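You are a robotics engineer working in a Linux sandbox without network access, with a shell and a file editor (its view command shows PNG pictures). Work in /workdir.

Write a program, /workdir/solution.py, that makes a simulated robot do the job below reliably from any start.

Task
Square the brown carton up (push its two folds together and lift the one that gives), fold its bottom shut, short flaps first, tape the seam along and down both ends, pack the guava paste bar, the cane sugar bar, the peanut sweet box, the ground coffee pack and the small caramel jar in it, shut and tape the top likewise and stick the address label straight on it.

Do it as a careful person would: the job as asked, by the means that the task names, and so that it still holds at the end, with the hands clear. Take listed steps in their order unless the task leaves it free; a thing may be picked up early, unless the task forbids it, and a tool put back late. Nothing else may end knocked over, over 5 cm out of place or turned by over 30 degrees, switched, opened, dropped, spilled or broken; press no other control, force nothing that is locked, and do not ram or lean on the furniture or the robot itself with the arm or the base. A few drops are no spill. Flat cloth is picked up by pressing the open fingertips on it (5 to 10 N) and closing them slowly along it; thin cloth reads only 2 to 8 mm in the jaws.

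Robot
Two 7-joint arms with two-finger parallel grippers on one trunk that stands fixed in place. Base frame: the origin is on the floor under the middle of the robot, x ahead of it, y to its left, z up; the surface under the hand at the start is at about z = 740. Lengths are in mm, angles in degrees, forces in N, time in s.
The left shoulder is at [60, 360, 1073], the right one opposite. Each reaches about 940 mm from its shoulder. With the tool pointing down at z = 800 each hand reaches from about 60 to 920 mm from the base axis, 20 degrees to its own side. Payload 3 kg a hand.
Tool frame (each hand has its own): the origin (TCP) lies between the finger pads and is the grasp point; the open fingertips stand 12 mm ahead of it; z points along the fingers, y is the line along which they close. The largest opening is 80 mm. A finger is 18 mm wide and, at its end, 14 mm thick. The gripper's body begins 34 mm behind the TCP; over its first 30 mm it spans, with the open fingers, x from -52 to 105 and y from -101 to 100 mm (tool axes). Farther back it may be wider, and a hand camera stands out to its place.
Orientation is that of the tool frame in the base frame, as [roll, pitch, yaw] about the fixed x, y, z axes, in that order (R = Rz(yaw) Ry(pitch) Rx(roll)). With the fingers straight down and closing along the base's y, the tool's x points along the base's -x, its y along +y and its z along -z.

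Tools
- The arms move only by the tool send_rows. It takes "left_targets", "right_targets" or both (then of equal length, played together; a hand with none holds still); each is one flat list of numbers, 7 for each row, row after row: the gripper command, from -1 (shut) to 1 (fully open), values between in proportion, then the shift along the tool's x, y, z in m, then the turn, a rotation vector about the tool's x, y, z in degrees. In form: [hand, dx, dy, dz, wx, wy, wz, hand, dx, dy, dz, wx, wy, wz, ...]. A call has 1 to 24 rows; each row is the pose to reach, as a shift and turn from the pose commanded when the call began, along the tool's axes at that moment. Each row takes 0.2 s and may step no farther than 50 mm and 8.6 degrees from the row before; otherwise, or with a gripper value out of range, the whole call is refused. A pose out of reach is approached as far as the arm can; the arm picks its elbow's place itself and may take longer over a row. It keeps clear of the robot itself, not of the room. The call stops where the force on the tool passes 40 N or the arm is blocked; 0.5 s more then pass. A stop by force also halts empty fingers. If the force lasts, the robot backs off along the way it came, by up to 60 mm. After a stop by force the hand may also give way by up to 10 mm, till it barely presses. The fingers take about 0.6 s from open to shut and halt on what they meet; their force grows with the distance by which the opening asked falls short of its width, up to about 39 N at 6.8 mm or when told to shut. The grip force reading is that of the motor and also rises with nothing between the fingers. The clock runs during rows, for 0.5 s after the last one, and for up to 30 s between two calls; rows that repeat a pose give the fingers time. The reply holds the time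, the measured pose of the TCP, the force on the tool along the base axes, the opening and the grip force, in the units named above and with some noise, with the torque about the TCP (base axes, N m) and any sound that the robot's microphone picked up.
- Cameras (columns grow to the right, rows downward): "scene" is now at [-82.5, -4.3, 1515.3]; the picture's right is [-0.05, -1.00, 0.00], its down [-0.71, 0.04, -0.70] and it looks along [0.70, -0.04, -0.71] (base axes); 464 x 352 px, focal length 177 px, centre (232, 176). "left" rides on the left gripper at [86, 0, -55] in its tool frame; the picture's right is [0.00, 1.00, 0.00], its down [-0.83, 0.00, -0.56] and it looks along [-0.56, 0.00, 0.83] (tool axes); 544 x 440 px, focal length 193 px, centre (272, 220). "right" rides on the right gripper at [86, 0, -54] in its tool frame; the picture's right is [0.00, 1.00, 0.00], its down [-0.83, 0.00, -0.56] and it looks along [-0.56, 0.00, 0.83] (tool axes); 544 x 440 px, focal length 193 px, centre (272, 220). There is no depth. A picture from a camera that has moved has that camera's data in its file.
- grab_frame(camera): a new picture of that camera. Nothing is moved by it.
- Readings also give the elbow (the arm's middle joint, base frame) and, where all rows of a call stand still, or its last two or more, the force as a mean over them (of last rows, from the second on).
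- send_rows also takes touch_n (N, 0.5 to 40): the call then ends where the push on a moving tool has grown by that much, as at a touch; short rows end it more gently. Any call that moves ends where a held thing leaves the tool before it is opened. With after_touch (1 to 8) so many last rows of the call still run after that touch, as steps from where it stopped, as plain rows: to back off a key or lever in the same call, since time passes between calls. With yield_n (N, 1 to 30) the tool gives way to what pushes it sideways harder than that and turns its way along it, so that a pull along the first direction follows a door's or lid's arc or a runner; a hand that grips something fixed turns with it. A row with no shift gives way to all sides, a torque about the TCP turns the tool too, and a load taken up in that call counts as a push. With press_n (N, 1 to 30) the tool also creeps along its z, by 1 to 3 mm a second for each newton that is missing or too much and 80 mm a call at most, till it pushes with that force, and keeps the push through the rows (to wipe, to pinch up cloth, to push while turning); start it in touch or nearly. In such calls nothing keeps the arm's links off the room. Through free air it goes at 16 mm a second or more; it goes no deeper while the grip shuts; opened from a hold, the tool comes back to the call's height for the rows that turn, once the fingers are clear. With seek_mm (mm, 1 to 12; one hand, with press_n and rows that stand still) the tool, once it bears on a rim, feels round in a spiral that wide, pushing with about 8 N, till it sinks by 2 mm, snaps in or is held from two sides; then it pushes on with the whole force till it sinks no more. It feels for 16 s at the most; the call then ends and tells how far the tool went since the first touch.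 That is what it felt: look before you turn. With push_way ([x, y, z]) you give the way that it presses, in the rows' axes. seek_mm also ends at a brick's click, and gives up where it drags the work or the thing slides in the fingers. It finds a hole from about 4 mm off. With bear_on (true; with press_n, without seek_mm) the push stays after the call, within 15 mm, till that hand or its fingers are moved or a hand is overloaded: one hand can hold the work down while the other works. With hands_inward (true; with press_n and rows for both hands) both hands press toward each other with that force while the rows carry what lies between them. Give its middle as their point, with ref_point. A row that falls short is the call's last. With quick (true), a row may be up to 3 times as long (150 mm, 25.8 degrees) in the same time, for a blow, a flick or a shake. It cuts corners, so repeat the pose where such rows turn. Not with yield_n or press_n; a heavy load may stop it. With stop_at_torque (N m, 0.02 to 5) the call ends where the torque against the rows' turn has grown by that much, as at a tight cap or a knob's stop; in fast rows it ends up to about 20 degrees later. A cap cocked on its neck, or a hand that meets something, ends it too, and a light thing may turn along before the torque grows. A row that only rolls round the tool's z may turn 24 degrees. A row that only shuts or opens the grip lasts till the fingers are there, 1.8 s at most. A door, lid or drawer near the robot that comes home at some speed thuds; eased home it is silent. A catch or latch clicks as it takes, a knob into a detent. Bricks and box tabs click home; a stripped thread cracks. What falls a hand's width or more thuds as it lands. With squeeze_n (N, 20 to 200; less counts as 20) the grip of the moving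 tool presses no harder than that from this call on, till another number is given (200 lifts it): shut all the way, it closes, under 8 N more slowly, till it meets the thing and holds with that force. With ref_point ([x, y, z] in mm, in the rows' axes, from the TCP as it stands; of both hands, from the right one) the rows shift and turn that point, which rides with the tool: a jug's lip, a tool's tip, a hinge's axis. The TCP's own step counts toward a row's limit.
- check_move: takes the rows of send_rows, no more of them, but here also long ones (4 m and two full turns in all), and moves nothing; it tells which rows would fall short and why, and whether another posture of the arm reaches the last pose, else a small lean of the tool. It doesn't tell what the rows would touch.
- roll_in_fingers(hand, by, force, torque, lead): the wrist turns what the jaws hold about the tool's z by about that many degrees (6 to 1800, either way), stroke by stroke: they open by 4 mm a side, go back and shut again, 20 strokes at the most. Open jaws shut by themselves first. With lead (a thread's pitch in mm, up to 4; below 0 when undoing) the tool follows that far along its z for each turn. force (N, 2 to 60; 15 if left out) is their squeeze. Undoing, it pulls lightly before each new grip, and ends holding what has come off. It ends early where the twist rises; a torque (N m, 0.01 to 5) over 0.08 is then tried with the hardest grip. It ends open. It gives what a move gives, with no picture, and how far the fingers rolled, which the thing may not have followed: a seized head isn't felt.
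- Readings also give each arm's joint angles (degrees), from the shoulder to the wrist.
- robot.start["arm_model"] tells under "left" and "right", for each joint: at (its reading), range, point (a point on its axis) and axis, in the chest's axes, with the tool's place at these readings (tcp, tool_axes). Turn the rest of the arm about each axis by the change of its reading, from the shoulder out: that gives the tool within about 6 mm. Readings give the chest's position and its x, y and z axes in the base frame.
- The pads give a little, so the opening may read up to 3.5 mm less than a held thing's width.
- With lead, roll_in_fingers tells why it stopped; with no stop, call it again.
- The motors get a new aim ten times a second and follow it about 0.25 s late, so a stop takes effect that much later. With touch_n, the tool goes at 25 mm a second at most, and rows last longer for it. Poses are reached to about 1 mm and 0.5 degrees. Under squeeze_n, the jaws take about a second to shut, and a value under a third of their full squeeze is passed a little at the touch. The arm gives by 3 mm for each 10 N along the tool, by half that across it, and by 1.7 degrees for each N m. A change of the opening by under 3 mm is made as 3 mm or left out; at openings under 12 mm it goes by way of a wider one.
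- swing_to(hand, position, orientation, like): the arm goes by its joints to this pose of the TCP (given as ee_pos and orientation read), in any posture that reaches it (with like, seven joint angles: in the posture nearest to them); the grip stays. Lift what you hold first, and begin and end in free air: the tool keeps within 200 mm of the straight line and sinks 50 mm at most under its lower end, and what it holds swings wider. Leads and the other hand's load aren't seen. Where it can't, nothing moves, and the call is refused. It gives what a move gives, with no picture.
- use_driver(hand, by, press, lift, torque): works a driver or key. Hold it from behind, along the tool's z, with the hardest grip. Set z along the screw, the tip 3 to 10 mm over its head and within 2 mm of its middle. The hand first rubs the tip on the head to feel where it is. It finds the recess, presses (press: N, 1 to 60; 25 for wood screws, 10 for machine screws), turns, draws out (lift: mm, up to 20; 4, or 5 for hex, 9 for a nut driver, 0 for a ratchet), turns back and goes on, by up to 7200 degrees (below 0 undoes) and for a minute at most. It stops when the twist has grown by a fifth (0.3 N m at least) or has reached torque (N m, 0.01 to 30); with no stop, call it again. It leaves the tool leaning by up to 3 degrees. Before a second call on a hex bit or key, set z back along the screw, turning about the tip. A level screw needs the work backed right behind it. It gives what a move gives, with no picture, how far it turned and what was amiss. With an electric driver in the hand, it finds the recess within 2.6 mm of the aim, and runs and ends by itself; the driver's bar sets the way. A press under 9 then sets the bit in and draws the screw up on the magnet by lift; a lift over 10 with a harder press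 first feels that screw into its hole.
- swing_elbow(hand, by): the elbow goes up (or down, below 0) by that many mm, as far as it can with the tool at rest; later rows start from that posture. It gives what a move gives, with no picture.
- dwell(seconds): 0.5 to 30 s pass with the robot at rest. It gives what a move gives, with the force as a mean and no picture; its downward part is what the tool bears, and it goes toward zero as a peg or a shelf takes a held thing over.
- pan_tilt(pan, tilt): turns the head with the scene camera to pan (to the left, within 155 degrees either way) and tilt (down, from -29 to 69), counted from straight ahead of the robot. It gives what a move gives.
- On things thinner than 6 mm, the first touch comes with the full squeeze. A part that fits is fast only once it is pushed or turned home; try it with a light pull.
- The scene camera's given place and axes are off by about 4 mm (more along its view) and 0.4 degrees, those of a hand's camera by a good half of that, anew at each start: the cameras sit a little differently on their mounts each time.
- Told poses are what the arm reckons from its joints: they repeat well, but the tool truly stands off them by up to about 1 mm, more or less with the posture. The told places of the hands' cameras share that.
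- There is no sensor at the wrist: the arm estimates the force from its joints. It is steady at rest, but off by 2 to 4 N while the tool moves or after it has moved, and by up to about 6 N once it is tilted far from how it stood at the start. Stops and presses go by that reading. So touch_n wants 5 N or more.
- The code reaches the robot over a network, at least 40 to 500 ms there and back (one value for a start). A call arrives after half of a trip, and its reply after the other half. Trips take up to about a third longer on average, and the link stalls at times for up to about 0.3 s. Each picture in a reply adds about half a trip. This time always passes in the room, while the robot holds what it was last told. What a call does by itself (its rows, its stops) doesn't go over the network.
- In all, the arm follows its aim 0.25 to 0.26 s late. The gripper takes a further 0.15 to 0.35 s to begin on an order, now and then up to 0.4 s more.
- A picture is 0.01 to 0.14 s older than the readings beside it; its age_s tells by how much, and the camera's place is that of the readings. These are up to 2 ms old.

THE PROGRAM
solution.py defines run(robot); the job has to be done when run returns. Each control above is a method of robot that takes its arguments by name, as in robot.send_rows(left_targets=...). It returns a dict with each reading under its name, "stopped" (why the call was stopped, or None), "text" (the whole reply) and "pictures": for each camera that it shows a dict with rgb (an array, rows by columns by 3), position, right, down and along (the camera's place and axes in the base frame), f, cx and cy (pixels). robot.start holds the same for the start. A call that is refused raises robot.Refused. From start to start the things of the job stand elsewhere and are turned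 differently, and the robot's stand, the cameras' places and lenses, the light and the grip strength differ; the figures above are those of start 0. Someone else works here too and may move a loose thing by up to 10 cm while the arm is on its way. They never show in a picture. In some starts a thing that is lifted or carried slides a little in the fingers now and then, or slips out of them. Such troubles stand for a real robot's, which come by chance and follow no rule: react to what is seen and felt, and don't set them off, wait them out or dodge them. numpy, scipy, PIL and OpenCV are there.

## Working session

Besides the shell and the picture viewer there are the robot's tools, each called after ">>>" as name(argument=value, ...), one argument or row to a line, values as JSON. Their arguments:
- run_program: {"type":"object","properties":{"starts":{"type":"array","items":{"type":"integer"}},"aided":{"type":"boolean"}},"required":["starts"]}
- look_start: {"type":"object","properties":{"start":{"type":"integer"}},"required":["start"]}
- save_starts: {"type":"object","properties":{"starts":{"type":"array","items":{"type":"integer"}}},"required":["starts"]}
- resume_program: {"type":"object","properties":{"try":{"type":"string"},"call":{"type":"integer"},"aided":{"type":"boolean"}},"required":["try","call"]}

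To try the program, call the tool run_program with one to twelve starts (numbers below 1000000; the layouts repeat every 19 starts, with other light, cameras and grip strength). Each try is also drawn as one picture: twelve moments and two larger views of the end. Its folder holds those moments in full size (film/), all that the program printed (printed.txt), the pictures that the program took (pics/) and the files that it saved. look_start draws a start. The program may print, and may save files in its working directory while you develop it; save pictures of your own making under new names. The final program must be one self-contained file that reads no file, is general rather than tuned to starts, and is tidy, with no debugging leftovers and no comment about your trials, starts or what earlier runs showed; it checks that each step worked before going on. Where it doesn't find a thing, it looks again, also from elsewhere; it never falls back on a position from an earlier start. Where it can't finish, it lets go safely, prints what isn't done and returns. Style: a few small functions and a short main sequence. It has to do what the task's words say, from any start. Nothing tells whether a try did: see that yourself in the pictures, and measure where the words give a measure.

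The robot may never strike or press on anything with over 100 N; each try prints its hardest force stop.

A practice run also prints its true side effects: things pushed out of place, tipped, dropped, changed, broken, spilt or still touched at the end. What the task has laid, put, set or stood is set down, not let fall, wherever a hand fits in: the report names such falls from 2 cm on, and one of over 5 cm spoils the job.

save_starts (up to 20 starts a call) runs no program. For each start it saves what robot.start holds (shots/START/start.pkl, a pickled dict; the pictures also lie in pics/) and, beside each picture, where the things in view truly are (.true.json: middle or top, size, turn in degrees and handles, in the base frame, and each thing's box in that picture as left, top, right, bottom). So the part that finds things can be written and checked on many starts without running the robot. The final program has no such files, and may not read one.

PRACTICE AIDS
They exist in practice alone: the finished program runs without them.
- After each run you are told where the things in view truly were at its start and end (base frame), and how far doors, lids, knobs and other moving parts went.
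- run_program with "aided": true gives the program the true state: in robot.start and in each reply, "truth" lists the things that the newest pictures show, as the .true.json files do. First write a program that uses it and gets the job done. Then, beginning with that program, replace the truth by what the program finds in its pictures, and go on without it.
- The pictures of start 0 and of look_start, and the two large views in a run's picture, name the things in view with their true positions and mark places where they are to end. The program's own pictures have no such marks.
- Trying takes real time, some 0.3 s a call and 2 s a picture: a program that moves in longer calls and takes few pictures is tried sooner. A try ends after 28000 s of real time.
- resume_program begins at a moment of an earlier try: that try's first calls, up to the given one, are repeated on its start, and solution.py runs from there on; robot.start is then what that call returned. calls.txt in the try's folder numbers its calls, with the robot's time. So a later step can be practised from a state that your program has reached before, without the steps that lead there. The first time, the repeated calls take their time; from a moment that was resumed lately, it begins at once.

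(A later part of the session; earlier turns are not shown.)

```bash
cd /workdir/dev; cat p/a_core.py p/b_shapes.py
```

```text
"""Make up a carton, pack it, tape it shut and label it with a two-armed robot.

Lengths are in mm, angles in degrees and forces in N, in the robot's base frame.
A way point is (position, rotation, jaw opening); a None or missing entry stays as it is.
"""
from collections import namedtuple
from contextlib import suppress
from dataclasses import dataclass, replace
from functools import partial
from itertools import product

import cv2
import numpy as np
from scipy.ndimage import binary_erosion, binary_fill_holes
from scipy.spatial.transform import Rotation

X, Y, Z = np.eye(3)
TABLE = 740.0
SIDES = {"left": 1, "right": -1}
SHOULDERS = {hand: np.array([60.0, 360 * side, 1073]) for hand, side in SIDES.items()}
RESTS = {hand: np.array([620.0, 330 * side, 1100]) for hand, side in SIDES.items()}


class Failed(Exception):
    """A step did not work."""


class Slipped(Failed):
    """The thing in the jaws has left them."""


def require(condition, complaint):
    if not condition:
        raise Failed(complaint)


# ---------------------------------------------------------------- geometry

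def vec(*values):
    return np.array(values, float)


def unit(v):
    return v / np.linalg.norm(v)


def cs(angle):
    return np.cos(np.radians(angle)), np.sin(np.radians(angle))


def heading(yaw):
    return vec(*cs(yaw), 0)


def bearing(v):
    return np.degrees(np.arctan2(v[1], v[0]))


def turn(axis, angle):
    return cv2.Rodrigues(axis * np.radians(angle))[0]


def frame(z, x):
    """Axes with that z, and x as near to the given one as it can be."""
    z = unit(z)
    x = unit(x - z * (x @ z))
    return np.column_stack([x, np.cross(z, x), z])


def down(camera, pitch=0.0, roll=0.0):
    """Fingers down, the camera toward a level direction and raised by pitch."""
    c, s = cs(pitch)
    return turn(camera, roll) @ frame(s * camera - c * Z, camera)


def raised(point, height):
    return (point[0] + height * Z, *point[1:])


def steps(start, end, step):
    return np.linspace(start, end, int(np.ceil(abs(end - start) / step)) + 1)


def roomiest(options, clearance, enough):
    """The first option that leaves room enough, else the one that leaves most."""
    tried = []
    for option in options:
        tried.append((clearance(option), option))
        if tried[-1][0] >= enough:
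            break
    return max(tried, key=lambda result: result[0])[1]


# ---------------------------------------------------------------- the arms

class Linkage:
    """An arm's joints, after the robot's own model of them."""

    def __init__(self, start, hand):
        model, chest = start["arm_model"][hand], vec(*start["chest position"])
        self.hand, self.zero, self.axes = hand, vec(*model["at"]), np.array(model["axis"], float)
        self.points, self.tcp, self.tool = model["point"] + chest, model["tcp"] + chest, np.transpose(model["tool_axes"])
        self.low, self.high = np.transpose(model["range"])
        self.low[3] = 30  # the elbow is as good as stretched there
        self.low[4], self.high[4] = -105, 105  # farther on, the wrist has flipped over

    def forward(self, angles):
        """The tool's pose, and how each joint moves it."""
        R, shift, points, axes = np.eye(3), np.zeros(3), [], []
        for point, axis, angle in zip(self.points, self.axes, angles - self.zero):
            points.append(R @ point + shift)
            axes.append(R @ axis)
            R = turn(axes[-1], angle) @ R
            shift = points[-1] - R @ point
        p = R @ self.tcp + shift
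        return p, R @ self.tool, np.vstack([np.cross(axes, p - points).T / 300, np.transpose(axes)])

    def reach(self, angles, p, R):
        """Joint angles near the given ones that give a pose, and how far they keep from their ends."""
        for _ in range(20):
            there, axes, jacobian = self.forward(angles)
            error = np.r_[(p - there) / 300, cv2.Rodrigues(R @ axes.T)[0].ravel()]
            if np.linalg.norm(error) < 0.004:
                return angles, np.minimum(angles - self.low, self.high - angles).min()
            push = np.linalg.solve(jacobian @ jacobian.T + 0.001 * np.eye(6), error)
            angles = angles + np.degrees(jacobian.T @ push) * min(1, 0.4 / np.linalg.norm(error))
        return angles, -90

    def usual(self, p, R, swivel=0):
        """Roughly the joint angles for a pose with the elbow up, or swivelled aside."""
        azimuth = -SIDES[self.hand] * bearing(p - 200 * R[:, 2] - SHOULDERS[self.hand])
        last = azimuth + SIDES[self.hand] * bearing(-R[:, 0])
        return vec(azimuth - 0.7 * swivel, 25, swivel, 105, 0, 60, (last + 225) % 360 - 225)

    def posture(self, ways):
        """The joint angles in which to begin these way points, and how far they then keep from their ends."""
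        def trial(swivel):
            results = [(self.usual(*ways[0][:2], swivel), 90)]
            for way in ways:
                results.append(self.reach(results[-1][0], *way[:2]))
            return results[1][0], min(margin for _, margin in results)

        return roomiest(map(trial, (0, 35, -35)), lambda result: result[1], 20)


class Arms:
    """Leads the hands through way points and keeps the newest readings."""

    def __init__(self, robot):
        self.robot, self.last, self.sounds, self.fallen = robot, robot.start, [], False
        self.linkage = {hand: Linkage(robot.start, hand) for hand in SIDES}
        self.aim = {hand: (*self.pose(hand), 0 if self.last[hand + "_finger_force"] > 8
                           else self.width(hand)) for hand in SIDES}

    def pose(self, hand):
        angles = self.last[hand + "_orientation"]
        return (vec(*self.last[hand + "_ee_pos"]),
                Rotation.from_euler("xyz", angles, degrees=True).as_matrix())

    def force(self, hand):
        return vec(*self.last[hand + "_force"])

    def width(self, hand):
        return min(80.0, self.last[hand + "_width"])

    def call(self, tool, hands, **arguments):
        """Use a tool that moves. True if it ended at a touch that was asked for."""
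        self.last = getattr(self.robot, tool)(**arguments)
        text, stopped = self.last["text"], self.last["stopped"] or ""
        for line in text.splitlines():
            if line.startswith("heard:"):
                self.sounds += line[6:].replace(",", " ").split()
        for hand in hands:
            self.aim[hand] = (*self.pose(hand), self.aim[hand][2])
        if "left the tool" in stopped:
            self.fallen = True
            raise Slipped("it slipped out of the fingers")
        if "as much as was asked" in stopped:
            return True
        require(not stopped, stopped)
        require("out of reach" not in text, "a pose was out of reach")
        return False

    def play(self, paths, **options):
        """Send way points, one for each row, as one call."""
        before = dict(self.aim)
        for hand, path in paths.items():
            origin, axes, _ = before[hand]
            options[hand + "_targets"] = [round(float(value), 6) for p, R, opening in path for value in (
                opening / 40 - 1, *axes.T @ (p - origin) / 1000,
                *Rotation.from_matrix(axes.T @ R).as_rotvec(degrees=True))]
            self.aim[hand] = path[-1]
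        if self.call("send_rows", paths, **options):
            return True
        for hand, path in paths.items():
            p, R, opening = path[-1]
            there, force = self.pose(hand)[0], self.force(hand)
            if "press_n" in options:
                way = before[hand][1] @ options.get("push_way", Z)
                self.aim[hand] = (there + way * max(0, -force @ way) / 2.7, R, opening)
            elif np.linalg.norm(there - p) < 15 and (
                    np.linalg.norm(p - before[hand][0]) < 60 or np.linalg.norm(force) > 5):
                self.aim[hand] = path[-1]
        return False

    def move(self, left=None, right=None, step=35.0, swivel=7.5, **options):
        """Go through way points in straight lines, step and swivel being the most for a row."""
        goals = {hand: way if isinstance(way, list) else [way]
                 for hand, way in (("left", left), ("right", right)) if way is not None}
        paths = {hand: [self.aim[hand]] for hand in goals}
        for i in range(max(map(len, goals.values()))):
            legs = {}
            for hand, way in goals.items():
                start, given = paths[hand][-1], (*way[min(i, len(way) - 1)], None, None)
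                p, R, opening = (old if new is None else new for old, new in zip(start, given))
                legs[hand] = (start, p - start[0], Rotation.from_matrix(start[1].T @ R).as_rotvec(), opening)
            rows = int(np.ceil(max(max(1, np.linalg.norm(shift) / step, np.degrees(np.linalg.norm(spin)) / swivel)
                                   for _, shift, spin, _ in legs.values()) - 1e-6))
            for (hand, (start, shift, spin, opening)), k in product(legs.items(), np.arange(1, rows + 1) / rows):
                paths[hand].append((start[0] + k * shift, start[1] @ Rotation.from_rotvec(k * spin).as_matrix(), opening))
        return any(self.play({hand: path[i:i + 24] for hand, path in paths.items()}, **options)
                   for i in range(1, len(paths[hand]), 24))

    def shift(self, hand, by, **options):
        return self.move(**{hand: (self.aim[hand][0] + by,)}, **options)

    def grip(self, hand, opening):
        self.move(**{hand: [(None, None, opening)] * 5})

    def press(self, hand, force, way, rows=8, **options):
        """Creep along a direction until the hand pushes with that force."""
        self.move(**{hand: [self.aim[hand]] * rows}, **self.pushing(hand, force, way), **options)

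    def rub(self, hand, by, force, way, **options):
        """Shift the hand while it pushes along another direction."""
        self.shift(hand, by, **self.pushing(hand, force, way), **options)

    def pushing(self, hand, force, way):
        return dict(press_n=force, push_way=(self.aim[hand][1].T @ way).tolist())

    def withdraw(self, hand):
        """Go up and over to the hand's own side, as far as the arm gets without turning the hand."""
        p = self.aim[hand][0]
        nearer = p - 40 * unit((p - SHOULDERS[hand]) * (1, 1, 0)) * (p[2] > 900)
        height = np.clip(p[2] + 100, 1080, max(1200, p[2]))
        for place in (nearer, RESTS[hand]):
            with suppress(Failed):
                self.move(**{hand: (vec(*place[:2], height),)}, step=20)

    def swing(self, hand, position, rotation, like=None):
        """Go to a pose in free air by the joints, if need be by way of the hand's resting place."""
        def go(p, R, posture=None):
            posture = self.linkage[hand].usual(p, R) if posture is None else vec(*posture)
            self.call("swing_to", [hand], hand=hand, position=p.tolist(), like=posture.tolist(),
                      orientation=Rotation.from_matrix(R).as_euler("xyz", degrees=True).tolist())

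        try:
            go(position, rotation, like)
        except self.robot.Refused:
            self.withdraw(hand)
            go(RESTS[hand], down(-X))
            go(position, rotation, like)

    def carry(self, hand, position, rotation):
        """Go to a pose in a straight line if the joints allow it, else up and round by the joints."""
        p, R, _ = self.aim[hand]
        angles, spin = vec(*self.last[hand + "_joint angles"]), cv2.Rodrigues(R.T @ rotation)[0]
        for k in np.linspace(0, 1, 9)[1:]:
            angles, margin = self.linkage[hand].reach(angles, p + k * (position - p), R @ cv2.Rodrigues(k * spin)[0])
            if margin < 8:
                self.move(**{hand: lifted(self.aim[hand])})
                self.swing(hand, position + 120 * Z, rotation)
                break
        self.move(**{hand: (position, rotation)})

    def lower(self, hand, position):
        """Go down to a place, or until the load stands on something."""
        for _ in range(4):
            height = self.aim[hand][0][2]
            if not self.move(**{hand: (position,)}, step=5, touch_n=10) or self.aim[hand][0][2] > height - 3:
                return

    def elbow(self, hand, height):
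        self.call("swing_elbow", [], hand=hand, by=float(height - self.last[hand + "_elbow"][2]))

    def park(self, *hands):
        for hand in hands or SIDES:
            self.swing(hand, RESTS[hand], down(-X))


# ---------------------------------------------------------------- shapes

Block = namedtuple("Block", "middle half axes")
CORNERS = np.array(list(product((-1, 1), repeat=3)), float)


def block(middle, size, axes=np.eye(3)):
    return Block(vec(*middle), vec(*size) / 2, axes)


def drum(middle, diameter, height):
    return [block(middle, (diameter, 0.27 * diameter, height), turn(Z, a)) for a in range(0, 180, 30)]


def placed(blocks, origin, axes):
    return [Block(origin + axes @ b.middle, b.half, axes @ b.axes) for b in blocks]


def corners(b):
    return b.middle + (CORNERS * b.half) @ b.axes.T


def skin(b, spacing=12):
    """Points spread over a block's faces."""
    grid = np.array(list(product(*(steps(-h, h, spacing) for h in b.half))))
    return b.middle + grid[np.isclose(abs(grid), b.half).any(1)] @ b.axes.T


def gap(points, blocks):
    """The least distance from points to blocks, below 0 where they enter one."""
    beyond = [abs((points - b.middle) @ b.axes) - b.half for b in blocks]
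    return min(((np.linalg.norm(np.maximum(d, 0), axis=1) + np.minimum(d.max(1), 0)).min() for d in beyond),
               default=np.inf)


HAND = np.vstack([skin(b) for b in (
    block((0, 0, -72), (56, 200, 76)), block((-37, 0, -63), (30, 30, 43)),
    block((88, 0, -63), (33, 20, 43)), *drum((0, 0, -220), 96, 220)[::2])])
FINGER = skin(block((0, 0, -11), (18, 14, 46)), 8)


def room(way, blocks):
    """How far a hand keeps from blocks at these way points."""
    return min((gap(np.vstack([HAND, FINGER + (opening / 2 + 7) * Y, FINGER - (opening / 2 + 7) * Y]) @ R.T + p, blocks)
                for p, R, opening in way), default=np.inf)


def nearest_first(wanted, low, high, step=5):
    return sorted(steps(low, high, step), key=lambda value: abs(value - wanted))


@dataclass(frozen=True)
class Thing:
    """A rigid thing on the table, with its shape about a point of the table's top."""
    x: float
    y: float
    yaw: float
    shape: list

    def at(self, along, across, height):
        return vec(self.x, self.y, TABLE) + turn(Z, self.yaw) @ (along, across, height)

    def blocks(self):
        return placed(self.shape, self.at(0, 0, 0), turn(Z, self.yaw))

    def distance(self, other):
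        return np.hypot(self.x - other.x, self.y - other.y)


END, SIDE, WALL, FLAP, CARD = 122.0, 86.5, 101.0, 85.0, 4.0
RIMS = {"lying": TABLE, "bottom up": TABLE + FLAP + WALL + 1, "upright": TABLE + WALL + 2}


@dataclass(frozen=True)
class Carton:
    """The carton. Standing, u runs along its seam and w to the left of that; lying, u runs through it.

    corner is the angle between its walls. near and far (short), left and right (long) are the
    angles of the upper flaps: 0 straight up, 90 shut, below 0 spread outward.
    """
    x: float
    y: float
    yaw: float
    stance: str
    corner: float = 90.0
    near: float = 0.0
    far: float = 0.0
    left: float = 0.0
    right: float = 0.0

    @property
    def u(self):
        return heading(self.yaw)

    @property
    def w(self):
        return heading(self.yaw + 90)

    @property
    def across(self):
        """From the middle to the left wall's middle."""
        return SIDE * heading(self.yaw + self.corner)

    def at(self, u, w, z):
        """A point by its place from the middle of the rim (lying: of the table under the carton)."""
        return vec(self.x, self.y, RIMS[self.stance] + z) + u * self.u + w * self.w

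    def blocks(self):
        across = heading(self.corner)
        depth = WALL + (0 if self.stance == "upright" else FLAP)
        parts = [block((0, 0, 2 - depth), (2 * END, 2 * SIDE, CARD))] if self.stance == "upright" else []
        for foot, along, half, sunk, angle in (
                (-END * X, across, SIDE, CARD, self.near), (END * X, -across, SIDE, CARD, self.far),
                (SIDE * across, X, END, 0, self.left), (-SIDE * across, -X, END, 0, self.right)):
            wall = frame(Z, along)
            flap = turn(along, angle) @ wall
            parts += [block(foot - depth / 2 * Z, (2 * half, CARD, depth), wall),
                      block(foot - sunk * Z + FLAP / 2 * flap[:, 2], (2 * half - 6, CARD, FLAP), flap)]
        if self.stance == "lying":
            return placed(parts, self.at(-WALL / 2, 0, 4 + SIDE * across[1]), frame(-self.u, -self.w))
        return placed(parts, self.at(0, 0, 0), turn(Z, self.yaw))


def bar(length, width, height):
    return [block((0, 0, height / 2), (length, width, height))]


GUN, LABEL = "tape gun", "address label"
COFFEE, PEANUT, GUAVA = "ground coffee pack", "peanut sweet box", "guava paste bar"
CANE, JAR = "cane sugar bar", "small caramel jar"
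GOODS = {COFFEE: (95, 52, 38), PEANUT: (90, 45, 34), GUAVA: (95, 48, 32), CANE: (85, 50, 28), JAR: (52, 52, 60)}
HANDLE = block((4, 0, 29), (124, 22, 28))
PAPER = block((0, 0, 75), (114, 76, 0.4))
SOLID = {**{name: bar(*size) for name, size in GOODS.items()}, JAR: drum((0, 0, 30), 52, 60),
         GUN: [HANDLE, *drum((129.5, 29.5, 29), 108, 58), block((155, -15, 29), (180, 54, 58))],
         LABEL: [PAPER, block((26, 0, 37.5), (118, 120, 75))]}
COLOURED = {**SOLID, CANE: [block((0, 0, 26), (85, 50, 4))], JAR: drum((0, 0, 56), 50, 8), LABEL: [PAPER],
            GUN: [HANDLE, *drum((129.5, 29.5, 56), 76, 4)]}
```

```bash
cd /workdir/dev; cat p/c_see.py p/d_bench.py p/e_square.py
```

```text
# ---------------------------------------------------------------- seeing

def above(value, level, width):
    return np.clip((value - level) / width, -1, 1)


def both(*tests):
    return np.min(tests, axis=0)


def is_yellow(red, yellow, light):
    return both(above(yellow - red, 0.3, 0.12), above(red, -0.12, 0.06), above(yellow, 0.3, 0.1))


COLOURS = {
    "card": lambda red, yellow, light: both(above(yellow - 0.35 * red, 0.09, 0.05), above(red, -0.06, 0.05)),
    GUN: lambda red, yellow, light: both(above(red, 0.55, 0.15), above(-yellow, -0.3, 0.1)),
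    LABEL: lambda red, yellow, light: both(above(light, 0.3, 0.2), above(-yellow, -0.1, 0.05)),
    GUAVA: lambda red, yellow, light: both(above(red, 0.3, 0.15), above(-yellow, -0.25, 0.1)),
    CANE: lambda red, yellow, light: both(above(light, 0.28, 0.15), above(-yellow, -0.38, 0.08), above(-red, -0.2, 0.08)),
    COFFEE: lambda red, yellow, light: both(above(-red, 0.16, 0.08), above(yellow, -0.02, 0.05), above(-light, -0.3, 0.1)),
    PEANUT: is_yellow,
    JAR: is_yellow,
}


class View:
    """A hand camera's picture as redness, yellowness and lightness, counted from those of the table."""

    def __init__(self, picture):
        self.picture = picture
        rgb = cv2.GaussianBlur(np.float32(picture["rgb"]), (0, 0), 0.6)
        r, g, b = np.log(rgb[:int(picture["cy"] + 0.25 * picture["f"])] + 4).transpose(2, 0, 1)
        self.tints = np.dstack([r - g, g - b, (r + g + b) / 3])
        table = self.sample(self.tints, plane(TABLE, 10), np.nan).reshape(-1, 3)
        table = table[np.isfinite(table[:, 0])]
        dull = table[:, 0] + table[:, 1]
        self.tints[..., :2] -= np.median(table[dull <= np.percentile(dull, 40), :2], axis=0)
        self.tints[..., 2] -= cv2.medianBlur(np.uint8(45 * self.tints[..., 2]), 151) / 45

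    def project(self, points):
        """Columns and rows, whole numbers being the pixels' middles."""
        p = self.picture
        right, low, depth = ((points - p["position"]) @ vec(*p[axis]) for axis in ("right", "down", "along"))
        scale = p["f"] / np.maximum(depth, 1)
        return np.stack([p["cx"] - 0.5 + right * scale, p["cy"] - 0.5 + low * scale], -1)

    def sample(self, image, points, outside=0.0):
        return cv2.remap(image, np.float32(self.project(points)), None, cv2.INTER_LINEAR, borderValue=(outside,) * 3)

    def evidence(self, colour):
        """From -1 to 1 for each pixel: how well it has that colour, print and creases aside."""
        found = np.float32(COLOURS[colour](*self.tints.transpose(2, 0, 1)))
        found = cv2.morphologyEx(found, cv2.MORPH_CLOSE, np.ones((3, 3)))
        inside = binary_erosion(binary_fill_holes(found > 0))
        return np.where(inside, np.float32(1), found)


def plane(height, spacing, xs=(520, 970)):
    """A grid over the table's working part, at a height."""
    x, y = np.meshgrid(np.arange(*xs, spacing), np.arange(-720, 720, spacing), indexing="ij")
    return np.dstack([x, y, np.full(x.shape, height)])


def outline(shape, polygons):
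    mask = np.zeros(shape, np.uint8)
    for points in polygons:
        cv2.fillConvexPoly(mask, cv2.convexHull(np.int32(np.clip(points, -1e4, 1e4) * 16)), 1, shift=4)
    return mask


def fit(views, colour, thing, **strides):
    """Adjust the named fields of a thing until its outline covers its colour in all views.

    Gives the thing and the share of its outline that has the colour.
    """
    maps = [cv2.resize(view.evidence(colour), None, fx=2, fy=2) for view in views]

    def cover(candidate):
        points = np.array([corners(b) for b in candidate.blocks()])
        masks = [outline(image.shape, 2 * view.project(points) + 0.5) for view, image in zip(views, maps)]
        areas = [cv2.countNonZero(mask) for mask in masks]
        return sum(cv2.mean(image, mask)[0] * area for image, mask, area in zip(maps, masks, areas)), sum(areas)

    best = cover(thing)
    for scale in (1, 1 / 2, 1 / 4, 1 / 8, 1 / 16, 1 / 32):
        for _ in range(12):
            before = best
            for (name, stride), sign in product(strides.items(), (1, -1)):
                candidate = replace(thing, **{name: getattr(thing, name) + sign * scale * stride})
                score = cover(candidate)
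                if score[0] > best[0]:
                    thing, best = candidate, score
            if best is before:
                break
    return thing, (1 + best[0] / max(best[1], 1)) / 2


def search(view, colour, shape, yaws, hidden=(), xs=(520, 970), spacing=4):
    """Slide a shape over the table at these yaws: where it fits its colour best, and how well."""
    grid = plane(TABLE + max(corners(b)[:, 2].max() for b in shape), spacing, xs)
    found = np.maximum(view.evidence(colour), 0)
    found[outline(found.shape, [view.project(corners(b)) for b in hidden]) > 0] = 0
    found = view.sample(found, grid)
    reach = int(max(np.linalg.norm(corners(b)[:, :2], axis=1).max() for b in shape) / spacing) + 5
    best = (-np.inf, None)
    for yaw in yaws:
        inner = outline((2 * reach + 1,) * 2, [corners(b)[:, 1::-1] / spacing + reach
                                               for b in placed(shape, np.zeros(3), turn(Z, yaw))])
        ring = cv2.dilate(inner, np.ones((7, 7))) - inner
        score = cv2.filter2D(found, -1, inner / inner.sum() - 1.3 * ring / ring.sum(), borderType=cv2.BORDER_CONSTANT)
        if score.max() > best[0]:
            best = (score.max(), Thing(*grid.reshape(-1, 3)[score.argmax(), :2], yaw, shape))
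    return best[1], best[0]


# ---------------------------------------------------------------- finding things

LOOKOUTS = ((620, 330, 1100), (700, 480, 1060), (700, 200, 1120), (560, 100, 1200))


def fit_thing(view, name, guess):
    return fit([view], name, guess, x=8, y=8, yaw=0 if name == JAR else 6)


def spot(view, name, hidden):
    """The thing as it lies in a view, or None."""
    yaws = {JAR: [0], LABEL: range(-60, 61, 10), GUN: range(-180, 180, 10)}.get(name, range(-90, 90, 10))
    found = [(1.15, None)]
    for _ in range(3):
        guess, score = search(view, name, COLOURED[name], yaws, hidden)
        thing, share = fit_thing(view, name, guess)
        found.append((score + share if score > 0.35 and share > 0.65 else 0, thing))
        if score + share > 1.45:
            break
        hidden = hidden + guess.blocks()
    return max(found, key=lambda result: result[0])[1]


def lifted(way, height=960):
    """A way point above a grasp, high enough to clear the flaps and near enough to be reached."""
    (x, y, z), R, *_ = way
    return vec(min(x, 800), y, max(z, height)), R


def grasp_ways(way):
    """From high above to the grasp, and up again."""
    p, R, _ = way
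    return [(p - 130 * R[:, 2] + 90 * Z, R), (p - 130 * R[:, 2], R), (p, R), (p + 40 * Z, R), lifted(way)]


class Bench(Arms):
    """The arms, with what their cameras have found on the table."""

    def __init__(self, robot):
        super().__init__(robot)
        self.things, self.carton, self.gun_place, self.taken = {}, None, None, None

    def view(self, hand):
        return View(self.robot.grab_frame(camera=hand)["pictures"][hand])

    def lookouts(self, *hands):
        """Views of the table from one place after another."""
        for x, y, z in LOOKOUTS:
            for hand in hands:
                place = vec(x, SIDES[hand] * max(y, 200 * (len(hands) - 1)), z)
                if np.linalg.norm(self.aim[hand][0] - place) > 5:
                    self.swing(hand, place, down(-X))
            yield [self.view(hand) for hand in hands]

    def obstacles(self, *but):
        return [b for name, thing in self.things.items() if name not in but
                for b in replace(thing, shape=SOLID[name]).blocks()]

    def find(self, *names):
        """Look for things that lie on one side of the table."""
        missing = list(names)
        for (view,) in self.lookouts("left" if names[0] in GOODS else "right"):
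            for name in list(missing):
                thing = spot(view, name, self.carton.blocks() + self.obstacles(*missing))
                if thing:
                    self.things[name] = thing
                    missing.remove(name)
            if not missing:
                return
        raise Failed("not to be seen: " + ", ".join(missing))

    def around(self, name):
        return self.obstacles(name) + self.carton.blocks()

    def grasp_room(self, hand, way, obstacles):
        """The room that the hand has at a grasp, or the arm's joints where that is less."""
        p, R, opening = way
        free = room([(p - back * R[:, 2], R, opening) for back in (0, 60, 130)], obstacles)
        return free - 50 if free < -10 else min(free, 2 * self.linkage[hand].posture(grasp_ways(way))[1] - 10)

    def approach(self, hand, name, grasp, like=None):
        """Hover before a thing, seeing that it still lies there. Gives the way point that grasps it."""
        for _ in range(4):
            before = self.things[name]
            way = grasp(before)
            high, hover, *_ = grasp_ways(way)
            self.swing(hand, *high, like or self.linkage[hand].posture(grasp_ways(way))[0])
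            self.move(**{hand: (*hover, way[2])})
            self.things[name], share = fit_thing(self.view(hand), name, before)
            if share < 0.8:
                self.shift(hand, 90 * Z)
                self.find(name)
            elif before.distance(self.things[name]) < 12:
                return grasp(self.things[name])
        raise Failed(f"the {name} does not stay in its place")

    def take(self, hand, way, width):
        """Move in, shut the fingers and see that something of that width is between them."""
        p, R, opening = way
        self.move(**{hand: (p - 40 * R[:, 2], R, opening)})
        require(not self.move(**{hand: way}, step=5, touch_n=14), "something is in the way of the fingers")
        self.grip(hand, 0)
        require(abs(self.width(hand) + 1 - width) < 4, "the fingers have missed")
        self.taken, self.fallen = way, False

    def find_flat_carton(self):
        for views in self.lookouts(*SIDES):
            guess = max((search(view, "card", bar(272, 412, 12), range(-30, 31, 10)) for view in views),
                        key=lambda result: result[1])[0]
            self.carton, share = fit(views, "card", Carton(guess.x, guess.y, guess.yaw, "lying", 2), x=16, y=16, yaw=6)
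            if share > 0.9:
                return self.carton
        raise Failed("the carton is not to be seen")

    def measure_carton(self, **expected):
        """Look at the carton from both sides, starting from what is expected of it."""
        carton = replace(self.carton, **expected)
        bends = {} if carton.stance == "lying" else dict(near=16, far=16, left=16, right=16)
        for height in (1190, 1250):
            for hand, side in SIDES.items():
                self.swing(hand, vec(600, carton.y + 220 * side, height), down(side * Y, -22))
            carton, share = fit([self.view(hand) for hand in SIDES], "card", carton, x=12, y=12, yaw=6, corner=8, **bends)
            if share > 0.85:
                self.carton = carton
                return carton
        raise Failed("the carton does not look as it should")


# ---------------------------------------------------------------- squaring the carton

def astride(carton, fold, corner):
    """The right hand over the lying tube's upper right edge: one finger on its side, one above its top.

    fold tells how far to the left of the carton's middle the fold on the table lies.
    """
    (c, s), lean = cs(corner), np.interp(corner, (40, 60), (-0.04, 0.12))
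    R = frame(lean * carton.w - 0.36 * carton.u - Z, -heading(carton.yaw + 40))
    lower = 80 * R[2, 1]
    tip = carton.at(15, fold - 242 - 170 * c + lower * min(c / s, lean), max(4 + 170 * s - lower, 4))
    return tip - R @ (-9, -40, 12), R, 80


def at_folds(carton, corner, apart=0):
    """Both hands' fingers against the lying carton's folds while it opens to that corner angle.

    A steep wall meets the left hand's body instead of its fingers. The hand draws back
    for that at first; once the wall is too steep to wedge it, the carton slides instead.
    """
    def overhang(angle):
        return max(9, 54 - 55 / np.tan(np.radians(angle)))

    left = 120 + 85 * cs(carton.corner)[0] + overhang(np.clip(corner + 3, carton.corner, max(68, carton.corner)))
    fold = left - overhang(corner) + 5 * (corner > carton.corner)
    return dict(left=(carton.at(0, left + apart, 13.5), down(carton.w), 50),
                right=astride(carton, fold - apart, corner))


def above_by(ways, height):
    return {hand: raised(way, height) for hand, way in ways.items()}


def in_turn(*ways):
    """Way points for both hands, one after another, as a list for each hand."""
    return {hand: [way[hand] for way in ways] for hand in ways[0]}


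def flat_clearance(carton, obstacles):
    """How far the flat carton, and the hands that open it, keep from obstacles."""
    sheet = block(carton.at(0, 0, 6), (WALL + 2 * FLAP, 2 * (END + SIDE), 12))
    hands = [*at_folds(carton, 2, 12).values(), at_folds(carton, 92, 12)["left"]]
    return min(room(hands, obstacles), gap(skin(sheet, 20), obstacles))


def flat_spot(obstacles):
    options = [Carton(586, y, 0, "lying", 2) for y in nearest_first(-90, -130, 130)]
    return roomiest(options, lambda option: flat_clearance(option, obstacles), 12)


def slide_flat(bench):
    """Slide the flat carton under the fingertips to its spot."""
    def fingertips(carton):
        return {hand: (carton.at(-30, 120 * side, 22.5 - 0.75 * side), down(-carton.u), 60)
                for hand, side in SIDES.items()}

    goal = flat_spot(bench.obstacles())
    for _ in range(4):
        carton = bench.find_flat_carton()
        if np.hypot(carton.x - goal.x, carton.y - goal.y) < 8 and abs(carton.yaw) < 3:
            return
        bench.move(**in_turn(above_by(fingertips(carton), 140), above_by(fingertips(carton), 12)))
        bench.move(**fingertips(carton), step=4)
        bench.move(**fingertips(goal), step=15, swivel=2)
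        bench.move(**above_by(fingertips(goal), 150))
    raise Failed("the flat carton does not follow the fingers")


def open_out(bench):
    """Push the folds together and lift the one that gives until the side walls stand upright."""
    carton, corner = bench.carton, bench.carton.corner
    start = at_folds(carton, corner, 12)
    for hand, (p, R, _) in start.items():
        bench.swing(hand, p + 160 * Z, R)
    bench.move(**above_by(start, 30))
    bench.move(**start, step=8)
    bench.move(**at_folds(carton, corner), step=4)
    if corner < 25:
        bench.press("right", np.interp(corner, (10, 25), (27, 18)), carton.w)
    for higher, force in ((5, 27), (9, 27), (16, 27), (25, 25), (34, 20)):
        if higher > corner + 1:
            rise = 170 * (cs(higher)[1] - cs(corner)[1])
            bench.rub("right", rise * Z, force, carton.w, step=rise / 6)
            corner = higher
    miss = bench.aim["right"][0] - at_folds(carton, corner + 0.1)["right"][0]

    def on_arc(angle):
        ways = at_folds(carton, angle)
        p, R, opening = ways["right"]
        return dict(ways, right=(p + miss * np.interp(angle, (72, 92), (1, 0)), R, opening))

    bench.move(**in_turn(*(on_arc(angle) for angle in (*steps(2, 70, 2.6), *steps(71.3, 92, 1.3)) if angle > corner + 1)))
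    bench.press("right", 18, -Z, bear_on=True)
    require(bench.pose("right")[0][2] > TABLE + 168, "the carton has not opened")


def overbend(bench):
    """Bend the upright tube past square as far as it goes, since the creases spring back."""
    carton = bench.carton
    upright = bench.pose("right")[0]
    fold = (upright - astride(carton, 0, 90)[0]) @ carton.w
    bench.shift("left", 16 * carton.w + 16 * Z, step=6)
    bench.move(left=[raised(bench.aim["left"], 200), (carton.at(0, fold + 200, 300),)])
    for first, last, force in ((90, 110, 17), (110, 132, 12)):
        arc = np.array([astride(carton, fold, corner)[0] for corner in steps(first, last, 2)])
        bench.move(right=[(p,) for p in bench.aim["right"][0] + arc[1:] - arc[0]], **bench.pushing("right", force, -Z))
    bench.press("right", 20, -Z, rows=10)
    there = bench.pose("right")[0]
    bent = 90 + np.degrees(np.arccos(min(1, 1 + (there - upright)[2] / 170)))
    fold = (there - astride(carton, 0, bent)[0]) @ carton.w
    bench.move(right=[raised(astride(carton, fold, corner), 6) for corner in steps(bent, 66, 4)])
    bench.shift("right", 160 * Z)
    bench.carton = replace(carton, y=carton.at(0, fold - 145, 0)[1], corner=72)


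def square_up(bench):
    if bench.carton.corner > 2:
        bench.measure_carton()
    if bench.carton.corner < 8:
        slide_flat(bench)
    bench.carton = replace(bench.carton, corner=max(bench.carton.corner, 2.5))
    open_out(bench)
    overbend(bench)
    require(bench.measure_carton().corner > 55, "the carton has sprung back")


def work_spot(bench):
    """The standing carton, turned so that both arms get at its ends and placed clear of the gun."""
    y = max(-25, gun_stand(bench, bench.obstacles(GUN)).at(GRIP, 0, 0)[1] + 262)
    return dict(x=626, y=y, yaw=np.interp(y, (-30, 70), (-45, -39)))


def stand_up(bench):
    """Take the lying tube by its upper bottom flap and stand it with that end up."""
    carton = bench.carton
    goal = Carton(**work_spot(bench), stance="bottom up", corner=carton.corner)
    p, R = carton.at(-121, -SIDE * cs(carton.corner)[0], 175), frame(carton.u, -carton.w)
    bench.park("left")
    bench.move(right=[(p + 170 * Z, down(-carton.u), 40), (p - 36 * carton.u + 120 * Z, R),
                      (p - 36 * carton.u,), (p,)])
    bench.grip("right", 0)
    require(bench.width("right") > 1.2, "the flap is not between the fingers")
    bench.shift("right", 170 * Z, step=25)
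    hanging = goal.at(0, 0, 158) - goal.across
    bench.move(right=[(hanging + 60 * Y, down(-Y)), (hanging, down(-goal.u))])
    bench.move(right=(goal.at(0, 0, FLAP - 10) - goal.across,), step=10)
    bench.grip("right", 28)
    bench.shift("right", 120 * Z)
    bench.carton = goal
    bench.measure_carton()
```

```bash
cd /workdir/dev; cat p/f_flaps.py p/g_tape.py
```

```text
# ---------------------------------------------------------------- the flaps

def on_flap(carton, hand, kind, angle, lean=0.0, radius=66.0, face=1):
    """Fingertips on the outer (1) or inner (-1) face of the long or short flap on that hand's side."""
    if kind == "long":
        out, hinge = SIDES[hand] * carton.w, carton.at(0, 0, 0) + SIDES[hand] * carton.across
    else:
        out, hinge = -SIDES[hand] * carton.u, carton.at(-SIDES[hand] * END, 0, -CARD)
    (c, s), R = cs(angle), down(out, -lean)
    normal = face * (c * out + s * Z)
    return hinge + radius * (c * Z - s * out) + (2 + 9 * abs(normal @ R[:, 0])) * normal - 12 * R[:, 2], R, 50


def spread(bench, kind):
    """Bend a pair of upright flaps outward so far that they stay there."""
    carton = bench.carton
    skew = 0.1 * (kind == "long")  # the left hand's camera needs more room

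    def inside(angle):
        lean = np.interp(angle, (-40, 0), (0, 12))
        return {hand: on_flap(carton, hand, kind, angle * (1 + skew * side), lean, face=-1)
                for hand, side in SIDES.items()}

    first = 10 + np.clip(max((carton.left, carton.right) if kind == "long" else (carton.near, carton.far)), 2, 12)
    for hand, (p, R, _) in inside(first).items():
        bench.swing(hand, p + vec(0, 60 * SIDES[hand], 130), R)
    bench.move(**in_turn(above_by(inside(first), 70), *map(inside, steps(first, -102, 6))))
    clear = {hand: (p + vec(-40, 0, 125),) for hand, (p, _, _) in inside(-40).items()}
    bench.move(**in_turn(*map(inside, (-80, -60, -40)), clear))


def fold_short_flaps(bench):
    """Fold both short flaps in together, past shut, since they spring back half of the way."""
    carton = bench.carton

    def outside(angle):
        lean, radius = np.interp(angle, (0, 60, 105, 135), (0, 12, 15, 2)), np.interp(angle, (0, 90, 135), (68, 58, 50))
        return {hand: on_flap(carton, hand, "short", angle, lean, radius) for hand in SIDES}

    first = min(carton.near, carton.far, 0) - 14
    reach = END + 26 + FLAP * cs(first + 104)[0]
    for hand, (p, R, _) in outside(first).items():
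        beside = vec(*carton.at(-SIDES[hand] * reach, 0, 0)[:2], p[2])
        bench.swing(hand, beside + 125 * Z, R)
        bench.move(**{hand: (beside, R, 50)})
    bench.move(**in_turn(*map(outside, steps(first, 105, 5))))
    bench.move(**in_turn(*map(outside, steps(109, 127, 4))), touch_n=12)
    bench.move(**in_turn(*map(outside, range(105, 40, -10)), above_by(outside(45), 60)))
    bench.move(left=(carton.at(-120, 100, 170),), right=(carton.at(120, -150, 170),))


def fold_long_flaps(bench):
    """Hold the short flaps flat with the left fingertips and fold the long flaps over them."""
    carton = bench.carton

    def outside(hand, angle):
        lean, radius = np.interp(angle, (-60, 0, 60), (10, 25, 38)), np.interp(angle, (-60, -20, 10, 60), (66, 74, 74, 52))
        return on_flap(carton, hand, "long", angle, lean, radius)

    def fold(hand):
        beside = carton.at(0, 190 * SIDES[hand], 20)
        bench.move(**{hand: [(beside + 110 * Z, *outside(hand, -70)[1:]), (beside,)]})
        for first, last in ((-70, 16), (22, 52), (58, 93)):
            require(np.linalg.norm(bench.force(hand)) < 20, "a long flap jams")
            bench.move(**{**bench.aim, hand: [outside(hand, angle) for angle in steps(first, last, 5)]})

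    bench.swing("left", carton.at(0, 100, 170), down(carton.w, -8))
    bench.swing("right", carton.at(0, -190, 170), outside("right", -70)[1])
    bench.move(left=[(carton.at(0, 64, 130), None, 80), (carton.at(0, 64, 65),)])
    bench.move(left=(carton.at(0, 64, 5),), step=8)
    fold("right")
    bench.move(left=[(carton.at(0, 64, 70),), (carton.at(0, 100, 130),)])
    fold("left")
    bench.move(**{hand: [*(outside(hand, angle) for angle in range(80, 10, -10)),
                         (carton.at(-30, 130 * side, 170), down(side * carton.w))] for hand, side in SIDES.items()})


def spread_long_flaps(bench):
    spread(bench, "long")
    carton = bench.measure_carton(left=-50, right=-50)
    require(max(carton.left, carton.right) < -30, "the long flaps do not stay spread")


def spread_short_flaps(bench):
    spread(bench, "short")
    carton = bench.measure_carton(near=-50, far=-50)
    require(max(carton.near, carton.far) < -30, "the short flaps do not stay spread")


def shut_short_flaps(bench):
    fold_short_flaps(bench)
    carton = bench.measure_carton(near=64, far=64)
    require(min(carton.near, carton.far) > 40, "the short flaps do not stay in")


def shut_long_flaps(bench):
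    fold_long_flaps(bench)
    carton = bench.measure_carton(near=75, far=75, left=45, right=45)
    require(min(carton.left, carton.right) > 25, "the long flaps do not stay in")


# ---------------------------------------------------------------- the tape

GRIP, NOSE = 50.0, 233.0
GUN_TO_TOOL = down(X, 26)


def gun_grasp(gun):
    """So pitched that the handle's end rests against the hand and the gun cannot swivel."""
    return gun.at(GRIP, 0, 29), turn(Z, gun.yaw) @ GUN_TO_TOOL, 40


def gun_stand(bench, obstacles):
    """The gun by its place, moved and turned just as far as the hand and the arm need to take it."""
    gun = bench.gun_place or bench.things[GUN]
    options = [replace(gun, x=gun.x + dx, y=gun.y + dy, yaw=gun.yaw - turned)
               for dx, dy, turned in product((0, 40, -40), (0, *range(10, 60, 5), *range(-120, 121, 20)), (0, 12))]

    def clearance(option):
        return min(bench.grasp_room("right", gun_grasp(option), obstacles),
                   gap(np.vstack([skin(b, 30) for b in replace(option, shape=SOLID[GUN]).blocks()]), obstacles) + 6)

    return roomiest(sorted(options, key=gun.distance), clearance, 6)


def hold_gun(bench, grasp):
    bench.take("right", bench.approach("right", GUN, grasp), 22)
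    bench.gun_place = bench.gun_place or bench.things[GUN]


def shift_gun(bench, goal):
    """Take the gun's handle from above in any way that there is room for, and bring the gun to a goal."""
    def grasp(gun, along, twist, pitch):
        return gun.at(along, 0, 45 - pitch / 3), down(heading(gun.yaw + twist), pitch), 40

    def best_style():
        return roomiest(product((GRIP, 20, -20), (0, 180), (0, 20, -15, 35)), lambda style: min(
            bench.grasp_room("right", grasp(place, *style), bench.around(GUN)) for place in (gun, goal)), 4)

    gun = bench.things[GUN]
    if room([grasp(gun, *best_style())], bench.carton.blocks()) < 2:
        aside = work_spot(bench)
        shift_carton(bench, aside["x"], aside["y"] + 110, aside["yaw"])
        bench.measure_carton()
    style = best_style()
    hold_gun(bench, lambda gun: grasp(gun, *style))
    p, R, _ = grasp(goal, *style)
    if goal.distance(bench.things[GUN]) > 70 or cs(goal.yaw - bench.things[GUN].yaw)[0] < 0.9:
        bench.shift("right", 110 * Z, step=12)
        bench.carry("right", p + 110 * Z, R)
        bench.lower("right", p)
    else:
        bench.move(right=(p + Z, R), step=8, swivel=2)
    bench.grip("right", 40)
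    bench.shift("right", 150 * Z)
    bench.things[GUN] = goal


def lay_out_for_taping(bench):
    """See that gun and carton lie where both arms can work."""
    bench.find(GUN)
    gun, stand = bench.things[GUN], gun_stand(bench, bench.obstacles(GUN))
    if gun.distance(stand) > 80 or bench.grasp_room("right", gun_grasp(gun), bench.around(GUN)) < 5:
        shift_gun(bench, gun_stand(bench, bench.around(GUN)))
    carton, spot = bench.carton, work_spot(bench)
    if np.hypot(carton.x - spot["x"], (carton.y - spot["y"]) / 2) > 18 or abs(carton.yaw - spot["yaw"]) > 5:
        shift_carton(bench, **spot)
        bench.measure_carton()


def take_gun(bench):
    hold_gun(bench, gun_grasp)
    bench.shift("right", 30 * Z, step=8)
    bench.move(right=lifted(bench.aim["right"], 1068))


def put_gun_down(bench, gun):
    p, R, _ = gun_grasp(gun)
    bench.move(right=[(vec(*p[:2], bench.carton.at(0, 0, 70)[2]), R), (p + 30 * Z,)])
    bench.move(right=(p - Z,), step=6)
    bench.grip("right", 40)
    bench.shift("right", 230 * Z)
    bench.things[GUN] = gun


def hold_down(bench, u, w, R, height):
    """Keep the long flaps, and the carton with them, down with the left fingertips."""
    carton = bench.carton
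    bench.move(left=[(carton.at(u, 150, height + 45), R, 80), (carton.at(u, w, height + 45),), (carton.at(u, w, height),)])
    bench.move(left=(carton.at(u, w, 20),), step=8)
    bench.press("left", 28, -Z, rows=10, bear_on=True)


def release(bench):
    bench.shift("left", 36 * Z, step=6)
    bench.move(left=(bench.carton.at(-70, 170, 120),))


class Roller:
    """Leads the gun's roller to places (u, z, slant). At slant 0 the gun points down, at 90 back along the seam."""

    def __init__(self, bench):
        self.bench, self.carton, self.offset = bench, bench.carton, vec(NOSE - GRIP, -31, 0)

    def way(self, u, z, slant):
        c, s = cs(slant)
        gun = frame(-self.carton.w, -s * self.carton.u - c * Z)
        return self.carton.at(u, 0, z) - gun @ self.offset, gun @ GUN_TO_TOOL, 0

    def place(self):
        p, R = self.bench.pose("right")
        return p + R @ GUN_TO_TOOL.T @ self.offset - self.carton.at(0, 0, 0)

    def go(self, *places, step=6, **options):
        return self.bench.move(right=[self.way(*place) for place in places], step=step, **options)

    def feel_wall(self, *place):
        require(self.go(place, step=4, touch_n=5), "the roller finds no wall")
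        return self.place() @ self.carton.u

    def feel_top(self):
        """Set the roller down on the top, which tells how much farther than thought it stands from the hand."""
        self.bench.press("right", 10, -Z, rows=7)
        farther = self.place()[2] - 15.5
        self.offset[0] += farther
        return farther

    def along_top(self, u):
        self.bench.rub("right", (self.way(u, 0, -4)[0] - self.bench.aim["right"][0]) * (1, 1, 0), 10, -Z, step=7)
        require(self.bench.width("right") < 25, "the roller has caught")


def tape_far_end(bench, roller):
    """Roll up the far wall and hop onto the top. Gives where the roller meets that wall."""
    carton = bench.carton
    low = max(-46, TABLE + 64 - RIMS[carton.stance])
    p, R, _ = roller.way(175, low, 60)
    bench.move(right=(vec(780, carton.y - 260, 1130), roller.way(0, 0, 0)[1]))
    bench.swing("right", vec(*p[:2], 1050), R, [5 + carton.yaw, 62, 55, 70, 35, 45, -35])
    hold_down(bench, -70, 0, down(-carton.u, -10), 75)
    roller.go((175, low, 60), (168, low, 60), step=20)
    bench.sounds.clear()
    wall = roller.feel_wall(118, low, 60)
    roller.go(*[(wall - 5.5, low, 60)] * 2, (wall - 5.5, -18, 65), (wall - 5.5, 1, 68))
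    require("rip" in bench.sounds, "the tape has not taken hold")
    roller.go((wall + 2, 2, 68), (wall + 1, 15, 50), (wall - 7, 26, 25), step=12)
    bench.elbow("right", 1110)
    roller.go((wall - 15, 26, 10), step=12)
    bench.elbow("right", 1110)
    roller.go((54 + 0.4 * wall, 26, -4), (54 + 0.4 * wall, 22, -4), step=12)
    return wall - cs(60)[1] * roller.feel_top()


def tape_seam(bench, roller, wall):
    """Roll along the seam. Half way, the left hand gives way and holds the carton at its side instead."""
    carton = bench.carton
    roller.along_top(25)
    release(bench)
    hold_down(bench, -30, 68, down(carton.w, -47), 35)
    roller.along_top(wall + 19)


def tape_near_end(bench, roller, wall):
    """Hop round the edge, roll down the near wall and tip the blade into the tape."""
    carton = bench.carton
    roller.go((wall + 15, 19, -4), (wall - 1, 17, -35), (wall - 9, 6, -58), (wall - 9, -3, -80), step=12)
    roller.go(*[(wall + 9, -3, -80)] * 3, (wall + 9, -41, -80), step=4)
    bench.sounds.clear()
    roller.go((wall + 5, -41, -55), (wall + 4, -41, -43))
    for depth in range(7, 24, 4):
        if "snap" not in bench.sounds:
            roller.go((wall + depth, -41, -43))
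    roller.go((wall - 15, -41, -55))
    bench.move(right=[roller.way(wall - 20, 50, -70), (carton.at(-130, -130, 100), turn(Z, carton.yaw) @ GUN_TO_TOOL)])
    release(bench)


def taped(views, carton, u, z):
    """The share of these places along the seam that some view shows in a deeper colour than the card beside them."""
    points = np.array([[carton.at(*place) for place in np.broadcast(u, w, z)] for w in (-10, 10, -48, 48)])
    depths = [view.sample(view.tints[..., 0] + view.tints[..., 1], points) for view in views]
    return np.any([depth[:2].min(0) > depth[2:].max(0) + 0.1 for depth in depths], axis=0).mean()


def check_tape(bench):
    """Look from all four sides, since the tape's gloss hides it from some."""
    carton = bench.measure_carton(near=90, far=90, left=90, right=90)
    views = [bench.view(hand) for hand in SIDES]
    for hand, side in SIDES.items():
        bench.swing(hand, carton.at(-side * 130, 0, 100), down(-side * carton.u, -5))
        views.append(bench.view(hand))
        require(taped(views[-1:], carton, -side * (END + 2), steps(-14, -34, 2)) > 0.8, "an end is not taped")
    require(taped(views, carton, steps(-108, 108, 6), 3) > 0.94, "the seam is not taped")


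def tape_shut(bench):
    lay_out_for_taping(bench)
    bench.swing("left", bench.carton.at(-70, 150, 170), down(-bench.carton.u, -10))
    take_gun(bench)
    roller = Roller(bench)
    wall = tape_far_end(bench, roller) - 2 * END - 27
    tape_seam(bench, roller, wall)
    tape_near_end(bench, roller, wall)
    stand = gun_stand(bench, bench.around(GUN))
    try:
        put_gun_down(bench, stand)
    except Slipped:
        let_go(bench)
        attempt(bench, "pick the gun up", partial(return_gun, goal=stand))
    check_tape(bench)


def return_gun(bench, goal=None):
    """Bring the gun back to its place if it has strayed or fallen."""
    bench.find(GUN)
    gun, goal = bench.things[GUN], goal or bench.gun_place
    if bench.fallen or goal.distance(gun) > 15 or cs(goal.yaw - gun.yaw)[0] < 0.96:
        shift_gun(bench, goal)
```

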